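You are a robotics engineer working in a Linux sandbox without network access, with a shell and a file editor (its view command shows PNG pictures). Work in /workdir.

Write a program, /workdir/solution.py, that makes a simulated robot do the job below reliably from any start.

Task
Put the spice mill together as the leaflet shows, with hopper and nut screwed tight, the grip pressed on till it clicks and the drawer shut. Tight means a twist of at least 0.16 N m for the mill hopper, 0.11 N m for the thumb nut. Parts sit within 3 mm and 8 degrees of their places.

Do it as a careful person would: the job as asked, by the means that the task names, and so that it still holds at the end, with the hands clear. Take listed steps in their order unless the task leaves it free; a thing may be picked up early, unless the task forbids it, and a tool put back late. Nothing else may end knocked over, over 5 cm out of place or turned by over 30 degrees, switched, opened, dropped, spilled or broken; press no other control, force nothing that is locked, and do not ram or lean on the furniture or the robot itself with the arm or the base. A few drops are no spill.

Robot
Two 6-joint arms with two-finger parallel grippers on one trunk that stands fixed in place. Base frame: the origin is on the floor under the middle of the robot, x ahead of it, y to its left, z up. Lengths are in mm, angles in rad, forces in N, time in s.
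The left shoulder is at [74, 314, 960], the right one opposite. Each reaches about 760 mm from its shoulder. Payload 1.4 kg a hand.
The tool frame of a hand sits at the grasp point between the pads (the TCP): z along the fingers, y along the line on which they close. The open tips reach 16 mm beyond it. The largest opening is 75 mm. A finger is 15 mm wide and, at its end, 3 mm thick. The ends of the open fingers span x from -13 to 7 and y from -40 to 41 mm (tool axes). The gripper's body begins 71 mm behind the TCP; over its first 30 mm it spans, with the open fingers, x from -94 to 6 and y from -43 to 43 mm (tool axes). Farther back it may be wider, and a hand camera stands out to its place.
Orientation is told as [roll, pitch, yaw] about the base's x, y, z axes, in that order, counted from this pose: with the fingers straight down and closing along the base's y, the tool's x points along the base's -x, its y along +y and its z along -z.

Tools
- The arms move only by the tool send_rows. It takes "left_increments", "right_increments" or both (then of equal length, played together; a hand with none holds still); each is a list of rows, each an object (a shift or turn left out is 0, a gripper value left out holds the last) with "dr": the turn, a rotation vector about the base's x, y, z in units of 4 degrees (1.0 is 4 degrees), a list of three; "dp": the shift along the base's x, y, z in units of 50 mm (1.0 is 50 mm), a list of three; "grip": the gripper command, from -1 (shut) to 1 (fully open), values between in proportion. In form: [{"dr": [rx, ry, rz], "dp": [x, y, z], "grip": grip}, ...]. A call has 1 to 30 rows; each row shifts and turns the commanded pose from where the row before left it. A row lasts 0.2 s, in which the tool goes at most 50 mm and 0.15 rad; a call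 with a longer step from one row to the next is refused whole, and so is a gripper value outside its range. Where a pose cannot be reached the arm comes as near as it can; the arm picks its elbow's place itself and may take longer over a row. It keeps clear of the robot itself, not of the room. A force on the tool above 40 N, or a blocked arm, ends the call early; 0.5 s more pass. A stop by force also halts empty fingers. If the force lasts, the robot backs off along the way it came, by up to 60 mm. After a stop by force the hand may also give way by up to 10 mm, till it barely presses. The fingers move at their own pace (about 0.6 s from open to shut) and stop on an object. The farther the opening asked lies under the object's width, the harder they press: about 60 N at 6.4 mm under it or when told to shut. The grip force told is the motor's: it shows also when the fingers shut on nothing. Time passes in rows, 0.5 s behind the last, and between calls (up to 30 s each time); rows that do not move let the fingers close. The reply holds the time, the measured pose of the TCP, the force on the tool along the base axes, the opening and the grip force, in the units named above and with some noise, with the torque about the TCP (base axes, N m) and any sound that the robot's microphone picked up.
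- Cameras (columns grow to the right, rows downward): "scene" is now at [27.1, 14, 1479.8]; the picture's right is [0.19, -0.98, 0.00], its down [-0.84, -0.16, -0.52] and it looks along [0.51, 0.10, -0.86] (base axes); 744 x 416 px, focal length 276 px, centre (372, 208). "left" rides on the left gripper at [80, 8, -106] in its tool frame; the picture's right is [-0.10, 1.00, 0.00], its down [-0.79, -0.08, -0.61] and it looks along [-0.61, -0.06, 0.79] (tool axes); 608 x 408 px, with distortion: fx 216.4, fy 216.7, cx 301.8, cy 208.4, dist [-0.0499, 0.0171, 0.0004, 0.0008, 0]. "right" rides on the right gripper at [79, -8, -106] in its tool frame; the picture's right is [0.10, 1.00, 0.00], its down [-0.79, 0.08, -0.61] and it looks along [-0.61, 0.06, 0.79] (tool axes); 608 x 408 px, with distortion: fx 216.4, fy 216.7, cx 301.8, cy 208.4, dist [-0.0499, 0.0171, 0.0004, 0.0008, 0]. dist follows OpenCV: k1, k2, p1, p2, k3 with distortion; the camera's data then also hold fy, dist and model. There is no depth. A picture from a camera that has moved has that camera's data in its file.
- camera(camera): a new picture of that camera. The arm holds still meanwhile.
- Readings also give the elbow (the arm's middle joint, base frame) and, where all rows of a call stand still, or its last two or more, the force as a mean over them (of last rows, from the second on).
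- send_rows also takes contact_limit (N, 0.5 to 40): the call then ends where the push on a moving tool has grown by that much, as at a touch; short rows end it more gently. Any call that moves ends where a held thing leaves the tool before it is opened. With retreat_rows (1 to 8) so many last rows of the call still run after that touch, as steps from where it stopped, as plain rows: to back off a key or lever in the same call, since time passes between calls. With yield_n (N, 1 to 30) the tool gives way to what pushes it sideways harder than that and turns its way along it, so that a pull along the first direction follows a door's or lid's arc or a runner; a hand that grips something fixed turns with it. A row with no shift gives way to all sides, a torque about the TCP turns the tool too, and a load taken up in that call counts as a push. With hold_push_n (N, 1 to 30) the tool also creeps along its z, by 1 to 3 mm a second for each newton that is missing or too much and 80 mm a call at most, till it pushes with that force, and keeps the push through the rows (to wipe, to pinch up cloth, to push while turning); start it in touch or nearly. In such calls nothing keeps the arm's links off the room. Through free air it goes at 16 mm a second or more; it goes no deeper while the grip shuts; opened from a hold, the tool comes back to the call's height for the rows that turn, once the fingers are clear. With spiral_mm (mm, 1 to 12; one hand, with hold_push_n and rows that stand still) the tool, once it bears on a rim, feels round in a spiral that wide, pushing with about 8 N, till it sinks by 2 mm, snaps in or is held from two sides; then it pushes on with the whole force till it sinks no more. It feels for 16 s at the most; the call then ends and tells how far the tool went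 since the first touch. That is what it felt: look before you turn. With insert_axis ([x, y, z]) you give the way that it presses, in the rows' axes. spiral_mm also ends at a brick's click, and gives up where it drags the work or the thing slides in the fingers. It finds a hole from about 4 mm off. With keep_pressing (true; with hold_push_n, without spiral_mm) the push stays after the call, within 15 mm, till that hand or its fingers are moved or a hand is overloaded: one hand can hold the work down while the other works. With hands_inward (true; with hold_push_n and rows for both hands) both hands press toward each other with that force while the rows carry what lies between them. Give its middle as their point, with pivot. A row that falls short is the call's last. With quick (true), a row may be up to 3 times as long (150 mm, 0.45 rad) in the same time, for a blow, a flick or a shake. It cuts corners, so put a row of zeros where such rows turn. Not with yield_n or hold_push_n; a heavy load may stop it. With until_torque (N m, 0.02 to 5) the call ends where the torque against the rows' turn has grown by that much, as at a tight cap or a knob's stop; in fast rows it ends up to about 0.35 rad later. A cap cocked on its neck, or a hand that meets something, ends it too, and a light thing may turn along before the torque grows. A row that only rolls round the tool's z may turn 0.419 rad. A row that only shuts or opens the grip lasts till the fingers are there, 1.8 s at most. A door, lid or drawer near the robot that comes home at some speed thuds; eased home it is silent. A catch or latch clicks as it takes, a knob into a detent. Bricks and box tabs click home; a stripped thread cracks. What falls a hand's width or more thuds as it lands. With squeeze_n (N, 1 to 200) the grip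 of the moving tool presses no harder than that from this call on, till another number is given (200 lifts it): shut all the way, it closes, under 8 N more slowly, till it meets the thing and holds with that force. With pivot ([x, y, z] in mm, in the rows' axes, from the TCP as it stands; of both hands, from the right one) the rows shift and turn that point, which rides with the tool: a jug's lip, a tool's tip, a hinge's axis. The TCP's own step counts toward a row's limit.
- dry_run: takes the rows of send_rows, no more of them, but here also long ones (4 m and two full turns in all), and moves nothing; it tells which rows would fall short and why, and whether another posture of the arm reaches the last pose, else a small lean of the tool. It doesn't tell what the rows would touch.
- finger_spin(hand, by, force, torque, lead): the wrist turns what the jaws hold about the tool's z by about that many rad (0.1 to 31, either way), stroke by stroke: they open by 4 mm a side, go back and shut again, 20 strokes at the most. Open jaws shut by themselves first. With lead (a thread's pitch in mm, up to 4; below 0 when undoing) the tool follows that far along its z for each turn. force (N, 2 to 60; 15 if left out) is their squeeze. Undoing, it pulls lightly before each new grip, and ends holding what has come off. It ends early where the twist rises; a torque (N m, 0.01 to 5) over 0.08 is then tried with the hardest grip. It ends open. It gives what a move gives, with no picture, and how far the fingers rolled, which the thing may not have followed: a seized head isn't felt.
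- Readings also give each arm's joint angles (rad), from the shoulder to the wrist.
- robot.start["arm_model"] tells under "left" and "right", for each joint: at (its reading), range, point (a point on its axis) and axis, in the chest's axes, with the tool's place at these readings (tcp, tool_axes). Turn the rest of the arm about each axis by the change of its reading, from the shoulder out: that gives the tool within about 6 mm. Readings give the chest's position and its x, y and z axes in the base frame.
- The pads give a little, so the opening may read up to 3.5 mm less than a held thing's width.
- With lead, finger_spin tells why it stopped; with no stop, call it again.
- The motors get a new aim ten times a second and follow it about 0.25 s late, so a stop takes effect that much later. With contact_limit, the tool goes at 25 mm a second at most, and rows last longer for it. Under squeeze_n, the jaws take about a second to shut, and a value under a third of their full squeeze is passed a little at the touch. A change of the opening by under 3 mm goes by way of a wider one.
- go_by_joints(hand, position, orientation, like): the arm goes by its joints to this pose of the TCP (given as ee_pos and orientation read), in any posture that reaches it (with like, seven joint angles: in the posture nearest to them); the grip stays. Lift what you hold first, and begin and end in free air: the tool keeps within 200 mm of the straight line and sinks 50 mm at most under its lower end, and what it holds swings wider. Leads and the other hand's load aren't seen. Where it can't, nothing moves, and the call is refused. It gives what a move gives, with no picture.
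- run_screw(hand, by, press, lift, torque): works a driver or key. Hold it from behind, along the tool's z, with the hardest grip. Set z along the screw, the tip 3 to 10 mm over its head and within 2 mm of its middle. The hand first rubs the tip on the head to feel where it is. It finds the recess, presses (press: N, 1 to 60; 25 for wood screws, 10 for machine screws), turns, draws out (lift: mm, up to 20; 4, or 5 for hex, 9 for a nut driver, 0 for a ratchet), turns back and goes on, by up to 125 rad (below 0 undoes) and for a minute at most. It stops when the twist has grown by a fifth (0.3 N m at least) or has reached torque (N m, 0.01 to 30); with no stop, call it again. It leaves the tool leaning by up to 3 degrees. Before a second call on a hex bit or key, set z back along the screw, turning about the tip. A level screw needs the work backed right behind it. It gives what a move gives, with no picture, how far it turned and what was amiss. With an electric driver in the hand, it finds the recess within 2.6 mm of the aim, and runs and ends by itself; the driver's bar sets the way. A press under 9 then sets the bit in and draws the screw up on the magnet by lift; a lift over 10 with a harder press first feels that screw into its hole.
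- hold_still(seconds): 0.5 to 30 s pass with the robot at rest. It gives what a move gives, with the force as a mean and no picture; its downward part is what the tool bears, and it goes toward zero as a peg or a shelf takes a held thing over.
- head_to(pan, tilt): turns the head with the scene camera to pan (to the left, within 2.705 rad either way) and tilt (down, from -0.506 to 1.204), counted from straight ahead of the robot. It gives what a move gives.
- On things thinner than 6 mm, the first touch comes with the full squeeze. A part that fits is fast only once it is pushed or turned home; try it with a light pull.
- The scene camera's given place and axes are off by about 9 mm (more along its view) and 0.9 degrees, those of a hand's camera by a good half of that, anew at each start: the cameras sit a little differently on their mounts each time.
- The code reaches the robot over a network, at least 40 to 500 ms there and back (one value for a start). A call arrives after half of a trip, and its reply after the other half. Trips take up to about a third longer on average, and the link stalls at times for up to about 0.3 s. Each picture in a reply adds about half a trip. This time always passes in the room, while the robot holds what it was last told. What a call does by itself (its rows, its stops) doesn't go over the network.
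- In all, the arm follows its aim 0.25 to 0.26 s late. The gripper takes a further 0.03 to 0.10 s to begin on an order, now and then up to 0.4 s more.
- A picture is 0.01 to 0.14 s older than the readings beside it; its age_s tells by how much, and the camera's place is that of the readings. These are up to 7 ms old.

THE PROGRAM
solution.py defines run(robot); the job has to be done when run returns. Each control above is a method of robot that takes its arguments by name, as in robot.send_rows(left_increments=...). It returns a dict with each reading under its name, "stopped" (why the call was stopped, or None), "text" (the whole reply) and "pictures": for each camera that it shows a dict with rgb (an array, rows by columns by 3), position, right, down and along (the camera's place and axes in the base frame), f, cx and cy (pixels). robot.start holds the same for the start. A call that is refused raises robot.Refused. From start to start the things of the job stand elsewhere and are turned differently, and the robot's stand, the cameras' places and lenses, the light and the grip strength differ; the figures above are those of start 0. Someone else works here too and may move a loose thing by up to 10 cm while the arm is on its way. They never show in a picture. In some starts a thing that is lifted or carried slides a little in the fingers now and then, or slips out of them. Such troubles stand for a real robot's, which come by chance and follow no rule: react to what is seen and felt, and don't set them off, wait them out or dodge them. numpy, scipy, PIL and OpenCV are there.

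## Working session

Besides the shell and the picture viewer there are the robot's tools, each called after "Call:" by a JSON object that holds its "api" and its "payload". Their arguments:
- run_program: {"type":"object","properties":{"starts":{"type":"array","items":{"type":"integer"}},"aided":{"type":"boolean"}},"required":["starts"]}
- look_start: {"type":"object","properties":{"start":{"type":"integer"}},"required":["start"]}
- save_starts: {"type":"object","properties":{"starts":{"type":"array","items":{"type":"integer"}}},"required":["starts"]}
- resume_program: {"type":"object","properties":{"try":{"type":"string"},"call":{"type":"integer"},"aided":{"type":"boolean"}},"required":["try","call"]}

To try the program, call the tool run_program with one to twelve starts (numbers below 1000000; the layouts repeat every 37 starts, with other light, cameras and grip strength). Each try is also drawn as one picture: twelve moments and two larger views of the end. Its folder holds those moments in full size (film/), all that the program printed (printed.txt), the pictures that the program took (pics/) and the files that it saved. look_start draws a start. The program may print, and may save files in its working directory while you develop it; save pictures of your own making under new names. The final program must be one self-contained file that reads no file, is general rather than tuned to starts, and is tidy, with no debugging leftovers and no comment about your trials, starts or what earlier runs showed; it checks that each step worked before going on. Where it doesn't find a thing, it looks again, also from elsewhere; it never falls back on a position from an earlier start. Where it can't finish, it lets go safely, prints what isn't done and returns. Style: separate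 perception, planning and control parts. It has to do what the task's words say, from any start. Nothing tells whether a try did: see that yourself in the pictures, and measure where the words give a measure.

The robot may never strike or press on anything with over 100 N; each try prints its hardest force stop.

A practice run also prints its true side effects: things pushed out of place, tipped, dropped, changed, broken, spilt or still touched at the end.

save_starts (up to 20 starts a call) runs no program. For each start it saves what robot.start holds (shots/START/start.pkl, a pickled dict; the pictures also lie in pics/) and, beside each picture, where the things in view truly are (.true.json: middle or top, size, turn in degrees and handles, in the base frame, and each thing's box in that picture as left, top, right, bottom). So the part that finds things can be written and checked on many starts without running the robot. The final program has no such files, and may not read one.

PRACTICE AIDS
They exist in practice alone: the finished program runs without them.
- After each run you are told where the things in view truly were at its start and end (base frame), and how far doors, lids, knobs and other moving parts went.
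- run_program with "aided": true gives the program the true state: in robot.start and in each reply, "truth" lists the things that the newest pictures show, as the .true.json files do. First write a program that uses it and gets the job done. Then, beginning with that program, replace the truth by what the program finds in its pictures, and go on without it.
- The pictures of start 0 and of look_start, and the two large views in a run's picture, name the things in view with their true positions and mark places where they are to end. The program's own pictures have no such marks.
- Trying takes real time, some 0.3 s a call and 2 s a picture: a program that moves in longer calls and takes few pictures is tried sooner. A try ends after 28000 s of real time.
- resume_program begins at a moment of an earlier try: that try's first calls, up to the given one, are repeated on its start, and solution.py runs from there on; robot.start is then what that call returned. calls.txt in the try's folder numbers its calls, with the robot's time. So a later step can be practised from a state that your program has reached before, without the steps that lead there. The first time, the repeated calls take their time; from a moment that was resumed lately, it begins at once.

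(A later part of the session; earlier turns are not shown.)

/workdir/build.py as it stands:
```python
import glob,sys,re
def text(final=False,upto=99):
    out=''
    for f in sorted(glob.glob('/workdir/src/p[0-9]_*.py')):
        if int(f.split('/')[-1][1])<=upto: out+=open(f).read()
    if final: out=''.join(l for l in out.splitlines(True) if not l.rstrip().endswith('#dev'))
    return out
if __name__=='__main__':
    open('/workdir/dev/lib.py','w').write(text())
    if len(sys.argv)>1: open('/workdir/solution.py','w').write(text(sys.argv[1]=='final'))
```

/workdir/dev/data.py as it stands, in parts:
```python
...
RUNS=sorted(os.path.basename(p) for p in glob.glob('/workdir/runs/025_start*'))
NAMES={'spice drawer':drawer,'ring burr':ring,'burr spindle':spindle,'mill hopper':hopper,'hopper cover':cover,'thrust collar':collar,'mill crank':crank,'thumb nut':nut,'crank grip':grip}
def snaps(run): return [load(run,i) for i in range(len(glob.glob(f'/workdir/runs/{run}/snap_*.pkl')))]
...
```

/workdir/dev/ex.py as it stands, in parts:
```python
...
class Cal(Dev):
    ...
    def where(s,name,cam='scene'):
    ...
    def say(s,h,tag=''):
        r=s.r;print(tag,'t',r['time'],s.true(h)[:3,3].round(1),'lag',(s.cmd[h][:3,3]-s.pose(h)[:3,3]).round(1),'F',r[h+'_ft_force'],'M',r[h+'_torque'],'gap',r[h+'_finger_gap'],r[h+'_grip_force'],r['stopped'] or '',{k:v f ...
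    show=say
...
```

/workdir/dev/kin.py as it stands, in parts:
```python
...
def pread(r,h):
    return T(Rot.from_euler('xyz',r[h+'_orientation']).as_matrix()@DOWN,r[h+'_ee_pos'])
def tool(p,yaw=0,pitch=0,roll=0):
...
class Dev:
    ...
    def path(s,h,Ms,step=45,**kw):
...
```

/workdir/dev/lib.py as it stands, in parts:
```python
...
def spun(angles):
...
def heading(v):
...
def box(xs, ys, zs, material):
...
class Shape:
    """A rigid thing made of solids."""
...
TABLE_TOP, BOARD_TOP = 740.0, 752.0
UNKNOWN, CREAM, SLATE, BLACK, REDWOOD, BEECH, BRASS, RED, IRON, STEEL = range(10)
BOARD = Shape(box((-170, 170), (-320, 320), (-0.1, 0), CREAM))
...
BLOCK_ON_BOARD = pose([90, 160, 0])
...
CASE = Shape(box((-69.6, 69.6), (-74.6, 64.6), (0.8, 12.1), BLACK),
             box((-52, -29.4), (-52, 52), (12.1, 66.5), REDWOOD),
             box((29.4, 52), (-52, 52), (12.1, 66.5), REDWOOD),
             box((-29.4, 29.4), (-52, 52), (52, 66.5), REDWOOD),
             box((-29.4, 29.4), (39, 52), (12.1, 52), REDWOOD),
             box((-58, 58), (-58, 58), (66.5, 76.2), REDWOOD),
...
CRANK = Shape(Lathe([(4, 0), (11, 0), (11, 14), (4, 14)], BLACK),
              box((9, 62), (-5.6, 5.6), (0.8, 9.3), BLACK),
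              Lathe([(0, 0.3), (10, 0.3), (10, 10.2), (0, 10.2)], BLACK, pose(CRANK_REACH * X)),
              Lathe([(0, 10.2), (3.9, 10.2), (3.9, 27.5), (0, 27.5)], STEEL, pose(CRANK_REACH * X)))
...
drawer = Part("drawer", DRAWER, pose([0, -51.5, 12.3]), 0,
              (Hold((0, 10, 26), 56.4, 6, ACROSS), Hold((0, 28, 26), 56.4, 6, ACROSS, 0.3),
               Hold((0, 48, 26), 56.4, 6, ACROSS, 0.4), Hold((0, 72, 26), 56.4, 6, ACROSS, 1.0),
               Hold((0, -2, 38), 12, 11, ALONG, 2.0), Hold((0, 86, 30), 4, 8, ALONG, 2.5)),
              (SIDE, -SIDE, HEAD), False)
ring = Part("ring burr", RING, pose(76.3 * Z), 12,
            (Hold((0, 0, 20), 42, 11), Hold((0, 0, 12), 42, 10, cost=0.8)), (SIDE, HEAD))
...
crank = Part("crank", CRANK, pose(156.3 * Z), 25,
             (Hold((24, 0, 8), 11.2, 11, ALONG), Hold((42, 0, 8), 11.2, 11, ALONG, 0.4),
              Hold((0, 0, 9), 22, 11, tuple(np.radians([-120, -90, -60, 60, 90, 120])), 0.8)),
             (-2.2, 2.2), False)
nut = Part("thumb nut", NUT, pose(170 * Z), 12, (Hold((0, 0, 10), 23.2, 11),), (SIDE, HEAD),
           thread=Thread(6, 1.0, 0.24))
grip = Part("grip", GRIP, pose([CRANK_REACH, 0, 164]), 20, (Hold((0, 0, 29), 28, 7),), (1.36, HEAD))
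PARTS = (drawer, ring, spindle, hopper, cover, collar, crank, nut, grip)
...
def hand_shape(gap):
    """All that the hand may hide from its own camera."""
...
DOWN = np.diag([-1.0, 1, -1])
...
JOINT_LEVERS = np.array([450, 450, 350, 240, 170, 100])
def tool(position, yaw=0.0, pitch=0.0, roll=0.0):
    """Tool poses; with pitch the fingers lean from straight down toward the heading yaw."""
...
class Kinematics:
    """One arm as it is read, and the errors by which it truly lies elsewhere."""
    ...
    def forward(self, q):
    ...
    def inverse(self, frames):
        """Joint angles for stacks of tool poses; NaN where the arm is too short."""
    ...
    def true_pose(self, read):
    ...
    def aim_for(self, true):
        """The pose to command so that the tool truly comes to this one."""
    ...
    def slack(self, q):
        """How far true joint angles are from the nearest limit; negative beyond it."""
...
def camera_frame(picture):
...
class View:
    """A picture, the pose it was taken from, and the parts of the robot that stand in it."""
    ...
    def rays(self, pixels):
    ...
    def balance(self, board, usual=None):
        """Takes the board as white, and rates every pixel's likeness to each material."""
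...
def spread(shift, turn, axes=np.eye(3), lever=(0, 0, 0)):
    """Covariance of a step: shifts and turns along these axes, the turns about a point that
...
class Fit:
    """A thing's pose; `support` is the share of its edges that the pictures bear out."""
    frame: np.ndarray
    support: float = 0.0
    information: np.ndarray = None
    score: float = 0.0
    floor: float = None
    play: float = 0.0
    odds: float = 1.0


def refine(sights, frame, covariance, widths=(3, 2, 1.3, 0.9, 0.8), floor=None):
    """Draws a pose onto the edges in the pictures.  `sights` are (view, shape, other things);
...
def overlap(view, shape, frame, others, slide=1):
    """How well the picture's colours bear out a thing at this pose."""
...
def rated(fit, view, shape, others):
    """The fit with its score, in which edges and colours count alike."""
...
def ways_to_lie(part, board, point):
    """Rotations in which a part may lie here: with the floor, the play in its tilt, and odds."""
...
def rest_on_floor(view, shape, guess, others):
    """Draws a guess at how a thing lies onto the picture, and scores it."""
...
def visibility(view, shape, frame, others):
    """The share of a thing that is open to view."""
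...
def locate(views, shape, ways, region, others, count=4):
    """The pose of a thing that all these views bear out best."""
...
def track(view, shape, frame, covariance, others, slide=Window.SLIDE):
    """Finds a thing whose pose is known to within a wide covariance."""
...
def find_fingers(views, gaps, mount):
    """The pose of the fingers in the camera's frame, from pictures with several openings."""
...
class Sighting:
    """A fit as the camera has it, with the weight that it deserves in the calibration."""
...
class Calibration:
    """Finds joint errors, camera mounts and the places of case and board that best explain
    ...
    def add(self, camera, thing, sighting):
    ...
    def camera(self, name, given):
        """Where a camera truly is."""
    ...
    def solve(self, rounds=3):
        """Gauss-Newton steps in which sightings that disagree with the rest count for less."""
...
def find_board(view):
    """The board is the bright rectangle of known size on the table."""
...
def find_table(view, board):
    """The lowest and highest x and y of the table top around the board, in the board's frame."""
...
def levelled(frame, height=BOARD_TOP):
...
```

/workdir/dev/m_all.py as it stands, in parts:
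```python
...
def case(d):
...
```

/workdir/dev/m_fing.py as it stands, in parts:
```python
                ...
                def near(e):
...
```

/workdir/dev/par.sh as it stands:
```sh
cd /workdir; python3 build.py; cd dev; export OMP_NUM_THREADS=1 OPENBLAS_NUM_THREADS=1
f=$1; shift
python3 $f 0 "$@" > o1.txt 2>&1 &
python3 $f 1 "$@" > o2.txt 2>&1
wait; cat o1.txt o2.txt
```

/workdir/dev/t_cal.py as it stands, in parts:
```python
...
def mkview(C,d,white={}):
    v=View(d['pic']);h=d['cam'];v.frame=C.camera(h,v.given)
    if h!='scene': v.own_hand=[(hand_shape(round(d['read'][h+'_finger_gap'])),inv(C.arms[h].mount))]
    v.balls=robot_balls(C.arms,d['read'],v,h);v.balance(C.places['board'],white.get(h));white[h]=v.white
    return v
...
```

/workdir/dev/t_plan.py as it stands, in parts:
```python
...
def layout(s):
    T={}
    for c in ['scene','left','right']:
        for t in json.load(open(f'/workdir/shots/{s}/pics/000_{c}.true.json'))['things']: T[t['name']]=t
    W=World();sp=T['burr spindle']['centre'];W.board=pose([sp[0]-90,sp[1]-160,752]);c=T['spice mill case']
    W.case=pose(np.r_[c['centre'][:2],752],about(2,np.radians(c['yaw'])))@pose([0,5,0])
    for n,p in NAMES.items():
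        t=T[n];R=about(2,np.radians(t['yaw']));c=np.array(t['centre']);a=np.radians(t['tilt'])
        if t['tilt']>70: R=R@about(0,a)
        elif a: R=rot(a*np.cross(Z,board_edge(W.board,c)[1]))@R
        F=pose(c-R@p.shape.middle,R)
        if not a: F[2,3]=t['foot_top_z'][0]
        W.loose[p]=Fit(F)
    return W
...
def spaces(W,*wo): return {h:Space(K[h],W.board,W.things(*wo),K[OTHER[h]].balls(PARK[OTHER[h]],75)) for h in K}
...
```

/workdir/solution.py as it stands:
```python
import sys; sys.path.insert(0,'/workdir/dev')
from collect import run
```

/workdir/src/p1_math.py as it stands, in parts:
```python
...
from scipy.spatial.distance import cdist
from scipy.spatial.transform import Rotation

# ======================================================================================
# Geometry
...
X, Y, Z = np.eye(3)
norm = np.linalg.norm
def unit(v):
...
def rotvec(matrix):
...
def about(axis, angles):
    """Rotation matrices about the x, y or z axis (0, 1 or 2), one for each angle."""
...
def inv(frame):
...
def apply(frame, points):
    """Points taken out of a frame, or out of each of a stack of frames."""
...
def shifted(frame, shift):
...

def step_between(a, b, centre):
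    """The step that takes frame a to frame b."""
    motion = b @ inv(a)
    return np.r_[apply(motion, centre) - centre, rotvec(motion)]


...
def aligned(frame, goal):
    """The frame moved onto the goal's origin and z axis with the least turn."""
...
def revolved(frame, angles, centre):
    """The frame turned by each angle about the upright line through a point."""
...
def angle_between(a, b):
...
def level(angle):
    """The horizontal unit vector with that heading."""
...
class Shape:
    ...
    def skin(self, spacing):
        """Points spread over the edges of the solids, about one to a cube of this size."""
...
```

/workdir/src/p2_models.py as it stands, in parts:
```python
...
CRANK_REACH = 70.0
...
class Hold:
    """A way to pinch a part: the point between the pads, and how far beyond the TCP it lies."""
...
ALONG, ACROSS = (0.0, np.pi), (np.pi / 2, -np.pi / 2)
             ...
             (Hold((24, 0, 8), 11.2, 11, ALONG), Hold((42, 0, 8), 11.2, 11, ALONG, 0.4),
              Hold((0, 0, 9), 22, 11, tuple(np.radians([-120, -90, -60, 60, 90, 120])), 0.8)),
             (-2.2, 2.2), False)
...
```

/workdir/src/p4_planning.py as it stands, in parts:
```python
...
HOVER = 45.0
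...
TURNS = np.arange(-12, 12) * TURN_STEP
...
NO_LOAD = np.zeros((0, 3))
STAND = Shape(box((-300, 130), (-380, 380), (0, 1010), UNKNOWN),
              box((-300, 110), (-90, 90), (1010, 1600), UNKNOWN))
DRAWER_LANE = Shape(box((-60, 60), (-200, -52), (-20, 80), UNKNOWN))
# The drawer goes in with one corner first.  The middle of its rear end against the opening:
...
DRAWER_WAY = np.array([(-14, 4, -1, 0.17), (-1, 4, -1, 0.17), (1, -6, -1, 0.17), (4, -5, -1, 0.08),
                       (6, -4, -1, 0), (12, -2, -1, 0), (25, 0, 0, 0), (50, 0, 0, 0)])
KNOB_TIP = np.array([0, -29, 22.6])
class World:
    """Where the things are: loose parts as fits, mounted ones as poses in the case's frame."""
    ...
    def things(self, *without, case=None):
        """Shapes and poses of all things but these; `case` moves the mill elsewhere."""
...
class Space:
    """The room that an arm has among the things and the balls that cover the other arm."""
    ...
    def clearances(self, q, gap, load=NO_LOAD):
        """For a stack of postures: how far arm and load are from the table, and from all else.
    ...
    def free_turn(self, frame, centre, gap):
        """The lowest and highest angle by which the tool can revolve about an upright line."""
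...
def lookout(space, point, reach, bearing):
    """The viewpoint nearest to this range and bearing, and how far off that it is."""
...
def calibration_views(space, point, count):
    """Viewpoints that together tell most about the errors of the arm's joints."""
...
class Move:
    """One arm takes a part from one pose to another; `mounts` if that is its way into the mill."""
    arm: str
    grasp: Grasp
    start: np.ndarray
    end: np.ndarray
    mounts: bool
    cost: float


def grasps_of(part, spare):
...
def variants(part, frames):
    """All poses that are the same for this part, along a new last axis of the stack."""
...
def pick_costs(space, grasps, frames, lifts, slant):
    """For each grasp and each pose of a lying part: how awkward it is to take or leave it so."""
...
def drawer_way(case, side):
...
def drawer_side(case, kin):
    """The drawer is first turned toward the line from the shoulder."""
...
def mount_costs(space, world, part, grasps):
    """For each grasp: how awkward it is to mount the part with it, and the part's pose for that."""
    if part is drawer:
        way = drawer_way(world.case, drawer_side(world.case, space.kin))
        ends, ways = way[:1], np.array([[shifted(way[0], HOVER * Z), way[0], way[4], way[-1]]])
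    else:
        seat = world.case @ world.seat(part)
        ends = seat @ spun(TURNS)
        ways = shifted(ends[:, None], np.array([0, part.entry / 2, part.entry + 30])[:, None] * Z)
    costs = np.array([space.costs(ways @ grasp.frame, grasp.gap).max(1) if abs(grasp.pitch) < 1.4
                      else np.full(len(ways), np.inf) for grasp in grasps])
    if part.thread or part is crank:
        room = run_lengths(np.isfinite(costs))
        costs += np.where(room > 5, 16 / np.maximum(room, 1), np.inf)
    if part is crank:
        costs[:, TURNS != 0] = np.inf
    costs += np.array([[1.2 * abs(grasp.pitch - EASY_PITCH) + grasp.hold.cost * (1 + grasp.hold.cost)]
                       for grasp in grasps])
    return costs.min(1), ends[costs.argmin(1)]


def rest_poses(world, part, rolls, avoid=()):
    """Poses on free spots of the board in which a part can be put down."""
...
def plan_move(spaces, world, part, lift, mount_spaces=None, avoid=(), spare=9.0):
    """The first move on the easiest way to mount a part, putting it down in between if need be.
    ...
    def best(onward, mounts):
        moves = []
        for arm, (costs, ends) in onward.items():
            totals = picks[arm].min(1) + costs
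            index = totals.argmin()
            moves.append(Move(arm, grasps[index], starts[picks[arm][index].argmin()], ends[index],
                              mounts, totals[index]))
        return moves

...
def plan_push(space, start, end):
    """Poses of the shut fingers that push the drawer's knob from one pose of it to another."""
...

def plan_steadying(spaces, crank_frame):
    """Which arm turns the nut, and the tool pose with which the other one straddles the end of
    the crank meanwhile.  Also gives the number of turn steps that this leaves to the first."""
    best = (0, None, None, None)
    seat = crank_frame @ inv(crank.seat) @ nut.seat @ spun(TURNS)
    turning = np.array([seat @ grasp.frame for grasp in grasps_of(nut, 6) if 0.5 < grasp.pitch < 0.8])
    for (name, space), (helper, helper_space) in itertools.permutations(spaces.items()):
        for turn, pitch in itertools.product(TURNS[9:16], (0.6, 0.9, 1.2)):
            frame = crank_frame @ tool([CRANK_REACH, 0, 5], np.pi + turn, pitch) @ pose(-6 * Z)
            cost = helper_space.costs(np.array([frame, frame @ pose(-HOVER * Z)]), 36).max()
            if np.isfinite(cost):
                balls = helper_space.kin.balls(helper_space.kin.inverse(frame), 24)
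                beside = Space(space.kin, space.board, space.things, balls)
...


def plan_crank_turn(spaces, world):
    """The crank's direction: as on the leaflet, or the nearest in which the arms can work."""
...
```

View /workdir/v/a.png

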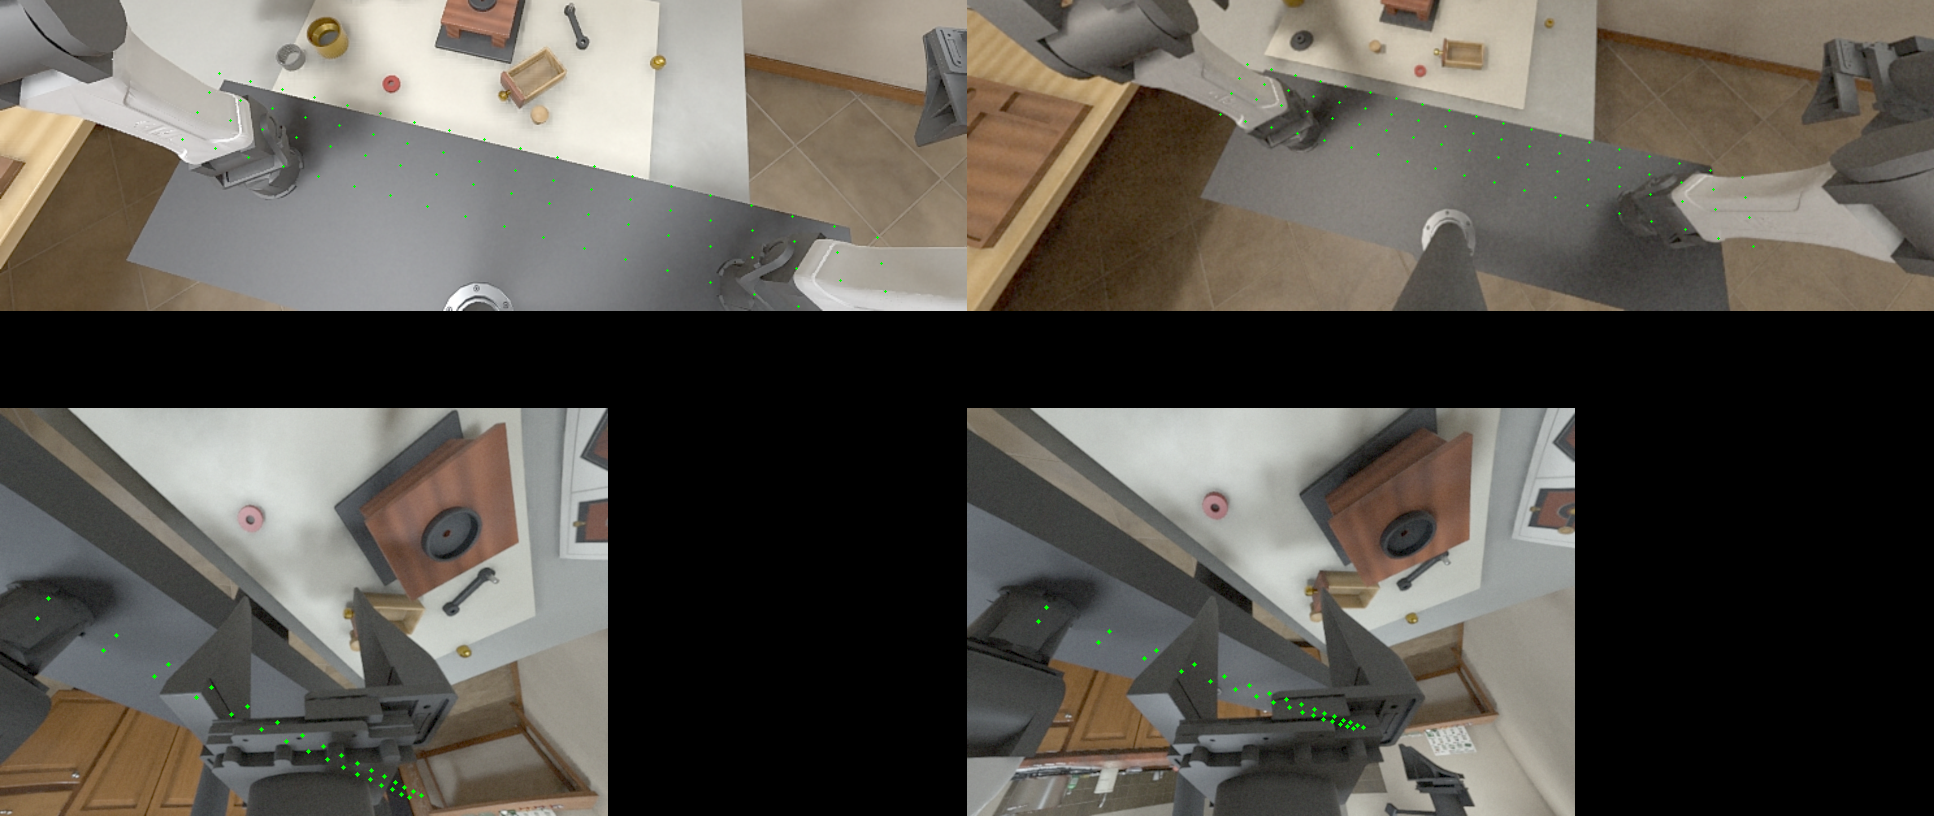

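```bash
cd /workdir/dev; cat > t_x.py <<'E'
from data import *
S=snaps('009_start3')
def hit(v,px,z):
    r=v.rays(np.array(px,float))@v.frame[:3,:3].T;e=v.frame[:3,3];return e+r*((z-e[2])/r[:,2:])
for z in(800,820,840,860,880,893):
    print(z,'scene',hit(View(S[0]['pic']),np.array([[450,137+230],[700,193+230],[224,80+230],[850,228+230]])/1.3,z)[:,:2].round().tolist())
    v=View(S[19]['pic']);print('   top',hit(v,[[1000-967,486-408],[1150-967,578-408],[1300-967,668-408]],z)[:,:2].round().tolist(),'bottom',hit(v,[[1000-967,440-408],[1150-967,540-408]],z)[:,:2].round().tolist())
    v=View(S[3]['pic']);print('   top',hit(v,[[50,515-408],[150,585-408]],z)[:,:2].round().tolist(),'bottom',hit(v,[[50,478-408],[150,553-408]],z)[:,:2].round().tolist())
print(S[0]['read']['chest position'], S[0]['pic']['position'])
E
python3 t_x.py
```

```text
800 scene [[173.0, 110.0], [182.0, -277.0], [174.0, 506.0], [186.0, -488.0]]
   top [[129.0, 376.0], [125.0, 235.0], [118.0, -133.0]] bottom [[174.0, 380.0], [178.0, 263.0]]
   top [[111.0, 367.0], [110.0, 263.0]] bottom [[149.0, 376.0], [149.0, 282.0]]
820 scene [[168.0, 107.0], [178.0, -268.0], [169.0, 492.0], [181.0, -473.0]]
   top [[151.0, 368.0], [147.0, 240.0], [141.0, -93.0]] bottom [[192.0, 371.0], [195.0, 265.0]]
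   top [[131.0, 356.0], [130.0, 261.0]] bottom [[165.0, 364.0], [166.0, 279.0]]
840 scene [[164.0, 104.0], [173.0, -259.0], [164.0, 477.0], [176.0, -458.0]]
   top [[173.0, 359.0], [169.0, 245.0], [163.0, -53.0]] bottom [[210.0, 362.0], [213.0, 268.0]]
   top [[150.0, 345.0], [150.0, 259.0]] bottom [[181.0, 352.0], [182.0, 275.0]]
860 scene [[159.0, 101.0], [168.0, -251.0], [160.0, 463.0], [171.0, -443.0]]
   top [[195.0, 351.0], [191.0, 250.0], [186.0, -14.0]] bottom [[227.0, 353.0], [230.0, 270.0]]
   top [[170.0, 334.0], [169.0, 257.0]] bottom [[197.0, 340.0], [198.0, 271.0]]
880 scene [[155.0, 99.0], [163.0, -242.0], [155.0, 448.0], [166.0, -428.0]]
   top [[217.0, 343.0], [214.0, 255.0], [209.0, 26.0]] bottom [[245.0, 345.0], [247.0, 272.0]]
   top [[189.0, 323.0], [189.0, 255.0]] bottom [[214.0, 328.0], [214.0, 268.0]]
893 scene [[152.0, 97.0], [160.0, -236.0], [152.0, 439.0], [163.0, -418.0]]
   top [[231.0, 337.0], [228.0, 258.0], [224.0, 52.0]] bottom [[256.0, 339.0], [258.0, 274.0]]
   top [[202.0, 316.0], [202.0, 254.0]] bottom [[224.0, 320.0], [225.0, 265.0]]
[0.1, 0.0, 960.0] [  20.7   16.7 1474.6]
```

```bash
cd /workdir; python3 - <<'E'
f='src/p4_planning.py'
s=open(f).read()
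a=s.index('STAND = Shape');b=s.index('DRAWER_LANE =')
s=s[:a]+'''# The robot's own stand: its plate, its mast, and the feet of the two arms.
STAND = Shape(box((-300, 173), (-480, 480), (0, 843), UNKNOWN),
              box((-300, 50), (-60, 60), (843, 1600), UNKNOWN),
              *(box((-20, 130), (y - 65, y + 65), (843, 1010), UNKNOWN) for y in (-300, 300)))
'''+s[b:]
s=s.replace("(6, -4, -1, 0), (12, -2, -1, 0), (25, 0, 0, 0), (50, 0, 0, 0)])","(6, -4, -1, 0), (12, -2, -1, 0), (24, 0, 0, 0), (36, 0, 0, 0), (50, 0, 0, 0)])")
s=s.replace("way[0], way[4], way[-1]]])","way[0], way[4], way[6]]])")
open(f,'w').write(s)
E
python3 build.py; cd dev; cat > t_r.py <<'E'
from t_plan import *
for s in(11,32,25):
    W=layout(s);p=crank
    for q in PARTS[:PARTS.index(p)]: del W.loose[q];W.mounted[q]=q.seat
    S=spaces(W,p);G=grasps_of(p,9);print(s,W.loose[p].frame[:3,[0,3]].T)
    for h in S:
        print(h,'pick',pick_costs(S[h],G,variants(p,W.loose[p].frame),(0,15,45),0.75).min())
        o=[]
        for t in TURNS[::2]: W.crank_turn=t;o.append(mount_costs(S[h],W,p,G)[0].min())
        print('  mount',np.array(o))
    W.mounted[p]=p.seat;o=[]
    for t in TURNS[::2]:
        W.mounted[p]=spun(t)@p.seat;r=plan_steadying(spaces(W,nut),W.case@W.mounted[p]);o.append('%s%.1f'%((r[1] or '-')[0],r[0]))
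    print('  steady',o)
E
OMP_NUM_THREADS=1 python3 t_r.py; cd ..;bash dev/par.sh t_plan.py 3 19 11 29
```

```text
11 [[  0.39  -0.92   0.  ]
 [611.52 -66.24 752.  ]]
left pick inf
  mount [3.35 1.77 1.7  1.69 1.74 2.13 4.05 1.78 1.7  1.68 1.74 2.34]
right pick inf
  mount [1.87 1.95 4.22 2.29 1.92 1.87 1.88 1.94 3.83 2.81 1.92 1.86]
  steady ['l10.5', 'l11.6', 'l10.8', '-0.0', '-0.0', '-0.0', 'r10.2', 'r10.6', 'r10.5', 'r8.4', 'l6.5', 'l8.5']
32 [[   0.48    0.87    0.  ]
 [ 454.27 -254.17  752.  ]]
left pick inf
  mount [2.6  2.44 2.42 2.43 2.54 4.38 2.62 2.46 2.45 2.46 2.54 4.38]
right pick 0.10855732014479132
  mount [2.93 4.38 3.73 2.66 2.64 2.65 2.85 4.38 3.04 2.88 2.87 2.88]
  steady ['r5.6', 'r5.7', 'r4.5', 'r2.5', 'l4.5', 'l6.5', 'l7.6', 'l6.8', '-0.0', '-0.0', '-0.0', '-0.0']
25 [[  -1.      0.      0.  ]
 [ 467.5  -331.53  746.16]]
left pick inf
  mount [2.91 2.75 2.75 2.75 2.92 4.38 2.97 2.88 2.87 2.88 2.97 4.38]
right pick 1.9382791395170682
  mount [2.98 4.38 2.91 2.75 2.75 2.75 2.92 4.38 2.97 2.88 2.87 2.88]
  steady ['r4.4', 'r4.7', 'r3.5', 'l1.5', 'l3.5', 'l4.7', 'l4.4', '-0.0', '-0.0', '-0.0', '-0.0', '-0.0']
 3 dra:L(p15>15 c2.2)22 push0.8/0.8 rin:L(p30>30 c0.9)22 spi:L(p30>30 c0.1)22 hop:L(p30>30 c1.7)12 cov:L(p30>30 c0.3)12 col:R(p30>30 c0.1)22 cra:<0>L(p30>30 c1.7)22 thu:[left 12]L(p45>45 c2.0)22 gri:L(p30>30 c0.1)22 7s
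11 dra:R*(p24>15 c13.0)11R(p30>30 c8.2)11 pushinf/0.7 rin:L(p30>30 c0.5)12 spi:L(p30>30 c0.1)21 hop:L(p30>30 c1.8)12 cov:L(p30>30 c0.3)12 col:L(p30>30 c0.1)12 cra:<0>n!!! thu:[right 10]R(p45>45 c2.2)12 gri:L(p30>30 c0.1)22 8s
19 aside:griR*(p45>45 c4.1) dra:R(p15>15 c1.6)12 push0.9/0.7 rin:L(p30>30 c0.6)11 spi:L(p30>30 c0.1)22 hop:L(p30>30 c1.8)12 cov:L(p14>30 c0.5)12 col:L(p30>30 c0.5)12 cra:<0>L(p-0>0 c3.2)11 thu:[left 12]L(p30>30 c1.5)22 gri:R(p45>45 c0.5)12 6s
29 dra:L(p15>15 c2.2)12 push0.6/0.5 rin:L(p30>30 c0.5)12 spi:L(p30>30 c0.1)22 hop:L(p30>30 c1.7)12 cov:L(p30>30 c0.5)22 col:L(p30>30 c0.3)12 cra:<0>R(p45>45 c3.3)12 thu:[left 11]L(p30>30 c1.7)22 gri:L(p30>30 c0.1)22 5s
```

```bash
cd /workdir; python3 - <<'E'
def sub(f,a,b,n=1):
    s=open(f).read(); assert s.count(a)>=1,(f,a); open(f,'w').write(s.replace(a,b,n))
sub('src/p2_models.py','''              Hold((0, 0, 9), 22, 11, tuple(np.radians([-120, -90, -60, 60, 90, 120])), 0.8)),''','''              Hold((0, 0, 9), 22, 11, tuple(np.radians([-140, -40, 40, 140])), 0.6),
              Hold((CRANK_REACH, 0, 20), 7.8, 11, ACROSS, 1.8)),''')
sub('src/p4_planning.py','room > 5, 16','room > 3, 16')
sub('src/p4_planning.py','0.5 < grasp.pitch < 0.8','0.5 < grasp.pitch < 1.1')
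E
python3 build.py; bash dev/par.sh t_plan.py 11 32 25 2; cd dev; cat > t_r.py <<'E'
from t_plan import *
for s in(32,):
    W=layout(s);p=crank
    for q in PARTS[:PARTS.index(p)]: del W.loose[q];W.mounted[q]=q.seat
    S=spaces(W,p);G=grasps_of(p,9);R=variants(p,rest_poses(W,p,[0]));print(len(R),len(G))
    for h in S:
        a=pick_costs(S[h],G,variants(p,W.loose[p].frame),(0,15,45),0.75).min(1);b=pick_costs(S[h],G,R,(0,45),0.1).min(2);c=mount_costs(S[h],W,p,G)[0]
        for g,x,y,z in zip(G,a,b,c):
            if min(x,z)<99: print(h,g.hold.point,np.degrees(g.pitch).round(),np.degrees(heading(-g.frame[:3,0])).round(),'%.1f %.1f'%(x,z),np.isfinite(y).sum())
E
OMP_NUM_THREADS=1 python3 t_r.py
```

```text
11 dra:R*(p24>15 c13.0)11R(p30>30 c8.2)11 pushinf/0.7 rin:L(p30>30 c0.5)12 spi:L(p30>30 c0.1)21 hop:L(p30>30 c1.8)12 cov:L(p30>30 c0.3)12 col:L(p30>30 c0.1)12 cra:<0>R*(p45>45 c9.2)12L(p30>30 c3.8)12 thu:[right 10]R(p45>45 c2.2)12 gri:L(p30>30 c0.1)22 11s
25 aside:colL*(p30>30 c3.1) dra:R*(p45>45 c5.7)12L(p30>30 c0.2)12 push0.0/0.0 rin:L(p45>45 c0.9)12 spi:L(p45>45 c0.5)22 hop:L(p39>60 c3.3)12 cov:R(p45>45 c0.7)22 col:L(p45>45 c0.5)12 cra:<-150>R*(p23>-15 c11.9)11L(p45>45 c3.7)22 thu:[right 6]R(p45>45 c4.0)12 gri:R(p45>45 c0.7)12 19s
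32 aside:colL*(p30>30 c3.2) aside:thuL*(p30>30 c3.1) dra:R(p15>15 c1.2)12 push0.1/0.1 rin:L(p30>30 c0.5)12 spi:L(p30>30 c0.4)22 hop:L(p45>45 c2.8)12 cov:L(p45>45 c0.7)12 col:L(p45>45 c0.5)12 cra:<0>R*(p30>30 c8.1)11L(p45>45 c4.6)22 thu:[left 9]L(p45>45 c2.9)12 gri:R(p45>45 c0.5)12 8s
 2 aside:covR*(p30>30 c3.2) aside:thuL*(p30>30 c3.1) dra:R(p40>30 c0.6)12 push0.1/0.0 rin:R(p30>30 c0.6)12 spi:L(p45>45 c0.5)22 hop:R(p45>45 c2.5)22 cov:R(p30>30 c0.3)22 col:L(p45>45 c0.5)12 cra:<0>R*(p30>30 c7.0)11R(p45>45 c2.7)12 thu:[left 7]L(p45>45 c3.8)22 gri:R(p30>30 c0.1)12 10s
500 190
left (24, 0, 8) 60.0 -0.0 inf 2.6 0
left (24, 0, 8) 75.0 -0.0 inf 3.0 0
left (42, 0, 8) 60.0 -0.0 inf 3.2 0
left (42, 0, 8) 75.0 -0.0 inf 3.4 0
left (0, 0, 9) 45.0 40.0 inf 3.8 143
left (0, 0, 9) 60.0 40.0 inf 3.8 0
left (0, 0, 9) 75.0 40.0 inf 3.7 0
left (70.0, 0, 20) 60.0 90.0 inf 7.7 0
left (70.0, 0, 20) 75.0 90.0 inf 8.0 0
left (70.0, 0, 20) 45.0 -90.0 2.1 inf 174
right (24, 0, 8) -15.0 -0.0 0.8 inf 132
right (24, 0, 8) 0.0 -0.0 0.5 inf 159
right (24, 0, 8) 15.0 -0.0 0.3 inf 176
right (24, 0, 8) 30.0 -0.0 0.1 inf 174
right (24, 0, 8) 45.0 -0.0 0.3 inf 178
right (24, 0, 8) -30.0 180.0 2.3 inf 81
right (24, 0, 8) 60.0 180.0 inf 2.9 0
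right (24, 0, 8) 75.0 180.0 inf 2.9 0
right (42, 0, 8) -15.0 -0.0 1.3 inf 125
right (42, 0, 8) 0.0 -0.0 0.9 inf 151
right (42, 0, 8) 15.0 -0.0 0.7 inf 173
right (42, 0, 8) 30.0 -0.0 0.5 inf 175
right (42, 0, 8) 45.0 -0.0 0.6 inf 177
right (42, 0, 8) 60.0 180.0 inf 3.4 0
right (42, 0, 8) 75.0 180.0 inf 3.6 0
right (0, 0, 9) -30.0 -140.0 1.5 inf 97
right (0, 0, 9) -15.0 -140.0 1.3 inf 120
right (0, 0, 9) 0.0 -140.0 1.2 inf 146
right (0, 0, 9) 15.0 -140.0 1.0 inf 170
right (0, 0, 9) 30.0 -140.0 0.9 inf 173
right (0, 0, 9) 45.0 -140.0 1.2 inf 155
right (0, 0, 9) -15.0 -40.0 1.7 inf 133
right (0, 0, 9) 0.0 -40.0 1.0 inf 159
right (0, 0, 9) 15.0 -40.0 0.8 inf 174
right (0, 0, 9) 30.0 -40.0 0.6 inf 172
right (0, 0, 9) 45.0 -40.0 0.8 inf 172
right (0, 0, 9) -30.0 40.0 1.5 inf 105
right (0, 0, 9) -15.0 40.0 1.4 inf 151
right (0, 0, 9) 0.0 40.0 1.2 inf 167
right (0, 0, 9) 15.0 40.0 1.1 inf 186
right (0, 0, 9) 30.0 40.0 1.1 inf 179
right (0, 0, 9) 45.0 40.0 2.2 inf 168
right (0, 0, 9) 45.0 140.0 inf 4.7 152
right (0, 0, 9) 60.0 140.0 inf 4.1 0
right (70.0, 0, 20) 45.0 90.0 inf 8.0 174
right (70.0, 0, 20) 60.0 90.0 inf 7.9 0
right (70.0, 0, 20) 75.0 90.0 inf 8.0 0
right (70.0, 0, 20) 0.0 -90.0 2.3 inf 152
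right (70.0, 0, 20) 15.0 -90.0 2.1 inf 161
right (70.0, 0, 20) 30.0 -90.0 1.9 inf 166
right (70.0, 0, 20) 45.0 -90.0 2.0 inf 166
```

```bash
cd /workdir; cat > src/p5_control.py <<'E'


# ======================================================================================
# Control
# ======================================================================================

SIDES = {"left": 1, "right": -1}
SHOULDER_PLACE = np.array([60, 300, 0])
SQUEEZE = 45


class Setback(Exception):
    """A step went wrong, and can be tried again after a new look."""


class Impasse(Exception):
    """The job can't be carried on."""


class Arm:
    """Moves one arm to true poses, making up for the sag and friction of its joints."""
    FRICTION = np.radians([0.15, 0.4, 0.4, 0.3, 0.2, 0.25])

    def __init__(self, body, name):
        self.body, self.name = body, name
        start = body.robot.start
        base = np.array(start["chest position"]) + SHOULDER_PLACE * [1, SIDES[name], 1]
        self.command = self.read_pose
        self.kin = Kinematics(base, inv(self.command) @ camera_frame(start["pictures"][name]))
        self.sag, self.trend = np.zeros(6), np.zeros(6)
        self.part = self.grasp = None

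    def reading(self, key):
        return self.body.readings[f"{self.name}_{key}"]

    @property
    def read_pose(self):
        return pose(self.reading("ee_pos"),
                    Rotation.from_euler("xyz", self.reading("orientation")).as_matrix() @ DOWN)

    @property
    def pose(self):
        return self.kin.true_pose(self.read_pose)

    @property
    def q(self):
        return self.kin.inverse(self.pose)

    @property
    def aimed_q(self):
        return self.kin.inverse(self.kin.true_pose(self.command))

    @property
    def gap(self):
        return self.reading("finger_gap")

    @property
    def twist(self):
        """The torque about the vertical that resists a clockwise turn."""
        return self.reading("torque")[2]

    @property
    def held_pose(self):
        return self.pose @ inv(self.grasp)

    def balls(self):
        return self.kin.balls(self.q, self.gap)

    def load(self):
        return NO_LOAD if self.part is None else apply(inv(self.grasp), self.part.shape.skin(15))

    def send(self, rows, **options):
        """Plays rows; gives the reason if the robot stopped early."""
        for first in range(0, len(rows), 30):
            reply = self.body.robot.send_rows(**{f"{self.name}_increments": rows[first:first + 30]},
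                                              **options)
            self.body.take(reply)
            if reply["stopped"]:
                self.command = self.read_pose
                return reply["stopped"]
        return None

    def follow(self, postures, pace=35, **options):
        """Commands a run of postures.  A stop that was not asked for is a setback."""
        rows = []
        for q in postures:
            target = self.kin.aim_for(self.kin.forward(q))
            if not np.isfinite(target).all():
                raise Setback("a pose is out of reach")
            self.trend = np.clip(self.trend + (q - self.aimed_q) / self.FRICTION, -1, 1)
            step = step_between(self.command, target, self.command[:3, 3])
            count = int(max(norm(step[:3]) / pace, norm(step[3:]) / 0.14)) + 1
            rows += [{"dp": (step[:3] / 50 / count).tolist(),
                      "dr": (np.degrees(step[3:]) / 4 / count).tolist()}] * count
            self.command = target
        stopped = self.send(rows, **options)
        if self.part and self.gap < self.width / 2:
            name, self.part = self.part.name, None
            raise Setback(f"the {name} slipped out of the fingers")
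        if stopped and not ("until_torque" in options and "torque" in stopped):
            raise Setback(f"the {self.name} arm stopped: {stopped}")
        return stopped

    def swing_to(self, goal):
        """Moves all joints evenly to a posture."""
        start = self.aimed_q
        count = int(max(norm((goal - start) * JOINT_LEVERS) / 36, abs(goal - start).max() / 0.11)) + 1
        self.follow(np.linspace(start, goal, count + 1)[1:], 45)
        self.learn_sag()

    def learn_sag(self):
        """Notes how far the joints trail their command; holds only while the tool is free."""
        self.sag = self.aimed_q - self.q - self.FRICTION * self.trend

    def glide(self, *frames, pace=14, **options):
        """Takes the tool through poses on straight lines, leading each joint by its friction."""
        postures, here, way = [], self.q, self.trend
        for goal in self.kin.inverse(np.array(frames)):
            moving = abs(goal - here) * JOINT_LEVERS > 0.35
            here, way = goal, np.where(moving, np.sign(goal - here), way)
            postures.append(goal + self.sag + self.FRICTION * way)
        return self.follow(postures, pace, **options)

    def settle(self, frame, within=0.5):
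        """Brings the tool onto a pose in free air."""
        for _ in range(4):
            self.glide(frame)
            self.learn_sag()
            if norm(self.pose[:3, 3] - frame[:3, 3]) < within:
                break

    def open(self, gap):
        self.part = None
        if abs(gap - self.gap) > 1.5:
            self.send([{"grip": float(np.clip(gap / 37.5 - 1, -1, 1))}])

    def close_on(self, part, grasp, width):
        """Shuts the fingers on a part, and checks that they meet something of its width."""
        self.send([{"grip": -1.0}], squeeze_n=SQUEEZE)
        if not width - 3.5 < self.gap < width + 2.5:
            raise Setback(f"the fingers shut to {self.gap} mm on the {part.name}")
        self.part, self.grasp, self.width = part, grasp, width


class Body:
    """The robot: its arms, its cameras and its latest readings."""

    def __init__(self, robot):
        self.robot, self.readings, self.sounds = robot, robot.start, []
        self.arms = {name: Arm(self, name) for name in SIDES}
        self.calibration, self.whites = None, {}

    def take(self, reply):
        self.readings = reply
        self.sounds.append(str(reply.get("heard")))
        spy.reply(self, reply)  #dev

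    def heard(self, sound, since):
        return any(sound in heard for heard in self.sounds[since:])

    def other(self, arm):
        return next(other for other in self.arms.values() if other is not arm)

    def turn_head(self, pan, tilt):
        self.take(self.robot.head_to(pan=pan, tilt=tilt))

    def look(self, camera):
        """A new picture, placed by the calibration and with the robot's own parts marked."""
        reply = self.robot.camera(camera=camera)
        spy.picture(self, camera, reply)  #dev
        view = View(reply["pictures"][camera])
        return self.place(view, camera) if self.calibration else view

    def place(self, view, camera):
        view.frame, view.balls = self.calibration.camera(camera, view.given), np.zeros((0, 4))
        for name, arm in self.arms.items():
            if name == camera:
                view.own_hand = [(hand_shape(round(arm.gap)), inv(arm.kin.mount))]
            else:
                centres, radii = arm.balls()
                margin = np.clip(0.15 * norm(centres - arm.pose[:3, 3], axis=1), 6, 15)
                view.balls = np.vstack([view.balls, np.c_[apply(inv(view.frame), centres), radii + margin]])
        view.balance(self.calibration.places["board"], self.whites.get(camera))
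        self.whites[camera] = view.white
        spy.view(self, camera, view)  #dev
        return view
E
cat > src/p6_job.py <<'E'


# ======================================================================================
# The job
# ======================================================================================

FOUND = 0.55
PARKED = {name: tool([220, 500 * side, 1010]) for name, side in SIDES.items()}
# Room above the table that the hands leave alone while things may be anywhere in it.
LOW_CLUTTER = Shape(box((-230, 260), (-520, 520), (0, 62), UNKNOWN))
HIGH_CLUTTER = Shape(box((-230, 260), (-520, 520), (0, 135), UNKNOWN))
SEARCH_PATTERN = [(0, 0), (2.2, 0), (-2.2, 0), (0, 2), (0, -2)] + [
    tuple(radius * level(angle)[:2]) for radius in (3.6, 5.5) for angle in (0, 3.1, 1, 4.2, 2.1, 5.2)]


class Mover:
    """Takes the arms from place to place among the things."""

    def __init__(self, body, world):
        self.body, self.world = body, world

    def space(self, arm, *without, clutter=None, parked=False):
        other = self.body.other(arm)
        balls = other.kin.balls(other.kin.inverse(PARKED[other.name]), 75) if parked else other.balls()
        extra = [(clutter, self.world.board)] if clutter else []
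        return Space(arm.kin, self.world.board, self.world.things(*without) + extra, balls)

    def spaces(self, *without):
        """Each arm's room while the other one is parked."""
        return {name: self.space(arm, *without, parked=True) for name, arm in self.body.arms.items()}

    def travel(self, arm, frame, clutter=None):
        goal = arm.kin.inverse(frame)
        if norm((goal - arm.q) * JOINT_LEVERS) < 25 and frame is PARKED[arm.name]:
            return
        if arm.kin.slack(goal) < 0:
            raise Setback(f"the {arm.name} arm can't reach its next pose")
        route = self.space(arm, clutter=clutter).route(arm.q, goal, arm.gap, arm.load())
        if route is None:
            raise Setback(f"no free way for the {arm.name} arm")
        for posture in route:
            arm.swing_to(posture)

    def park(self, *arms):
        for arm in arms or self.body.arms.values():
            self.travel(arm, PARKED[arm.name])

    def rise(self, arm, height):
        """Goes straight up by this much, or as far as the arm reaches."""
        frames = shifted(arm.pose, np.linspace(0, height, int(height / 20) + 2)[1:, None] * Z)
        frames = frames[arm.kin.slack(arm.kin.inverse(frames)) > 0]
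        if len(frames):
            arm.glide(*frames, pace=20)
            arm.learn_sag()


class Observer:
    """Keeps the world up to date by looking."""

    def __init__(self, body, world, mover):
        self.body, self.world, self.mover = body, world, mover

    def survey(self):
        """Finds board and case, calibrates cameras and arms on them, and finds the parts."""
        world = self.world
        self.find_furniture()
        world.loose[spindle] = Fit(world.board @ BLOCK_ON_BOARD @ pose(6 * Z), floor=BOARD_TOP + 6, play=0.02)
        self.calibrate()
        world.loose[spindle].frame = world.board @ BLOCK_ON_BOARD @ pose(6 * Z)
        views = []
        for name, arm in self.body.arms.items():
            for aside in (130, 310):
                views += self.look_at(apply(world.board, [10, SIDES[name] * aside, 0]), 270, 0, [arm])
            self.mover.travel(arm, PARKED[name], LOW_CLUTTER)
        views.append(self.body.look("scene"))
        missing = [part for part in (drawer, hopper, cover, crank, collar, nut, grip, ring)
                   if not self.find_in(views, part, world.table)]
        for part in missing:
            self.search(part)

    def find_furniture(self):
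        body, world = self.body, self.world
        for head in (None, (0.0, 1.0), (0.3, 0.9), (-0.3, 0.9)):
            if head:
                body.turn_head(*head)
            body.calibration = None
            view = body.look("scene")
            board = find_board(view)
            calibration = Calibration({name: arm.kin for name, arm in body.arms.items()},
                                      levelled(board.frame), levelled(board.frame))
            calibration.add("scene", "board", Sighting(view, BOARD, board, (0.3, 0.0005)))
            calibration.solve(2)
            body.calibration, world.board = calibration, calibration.places["board"]
            world.table = find_table(body.place(view, "scene"), world.board)
            case = self.find_case(view)
            spy.log("board %.2f case %.2f" % (board.support, case.score))  #dev
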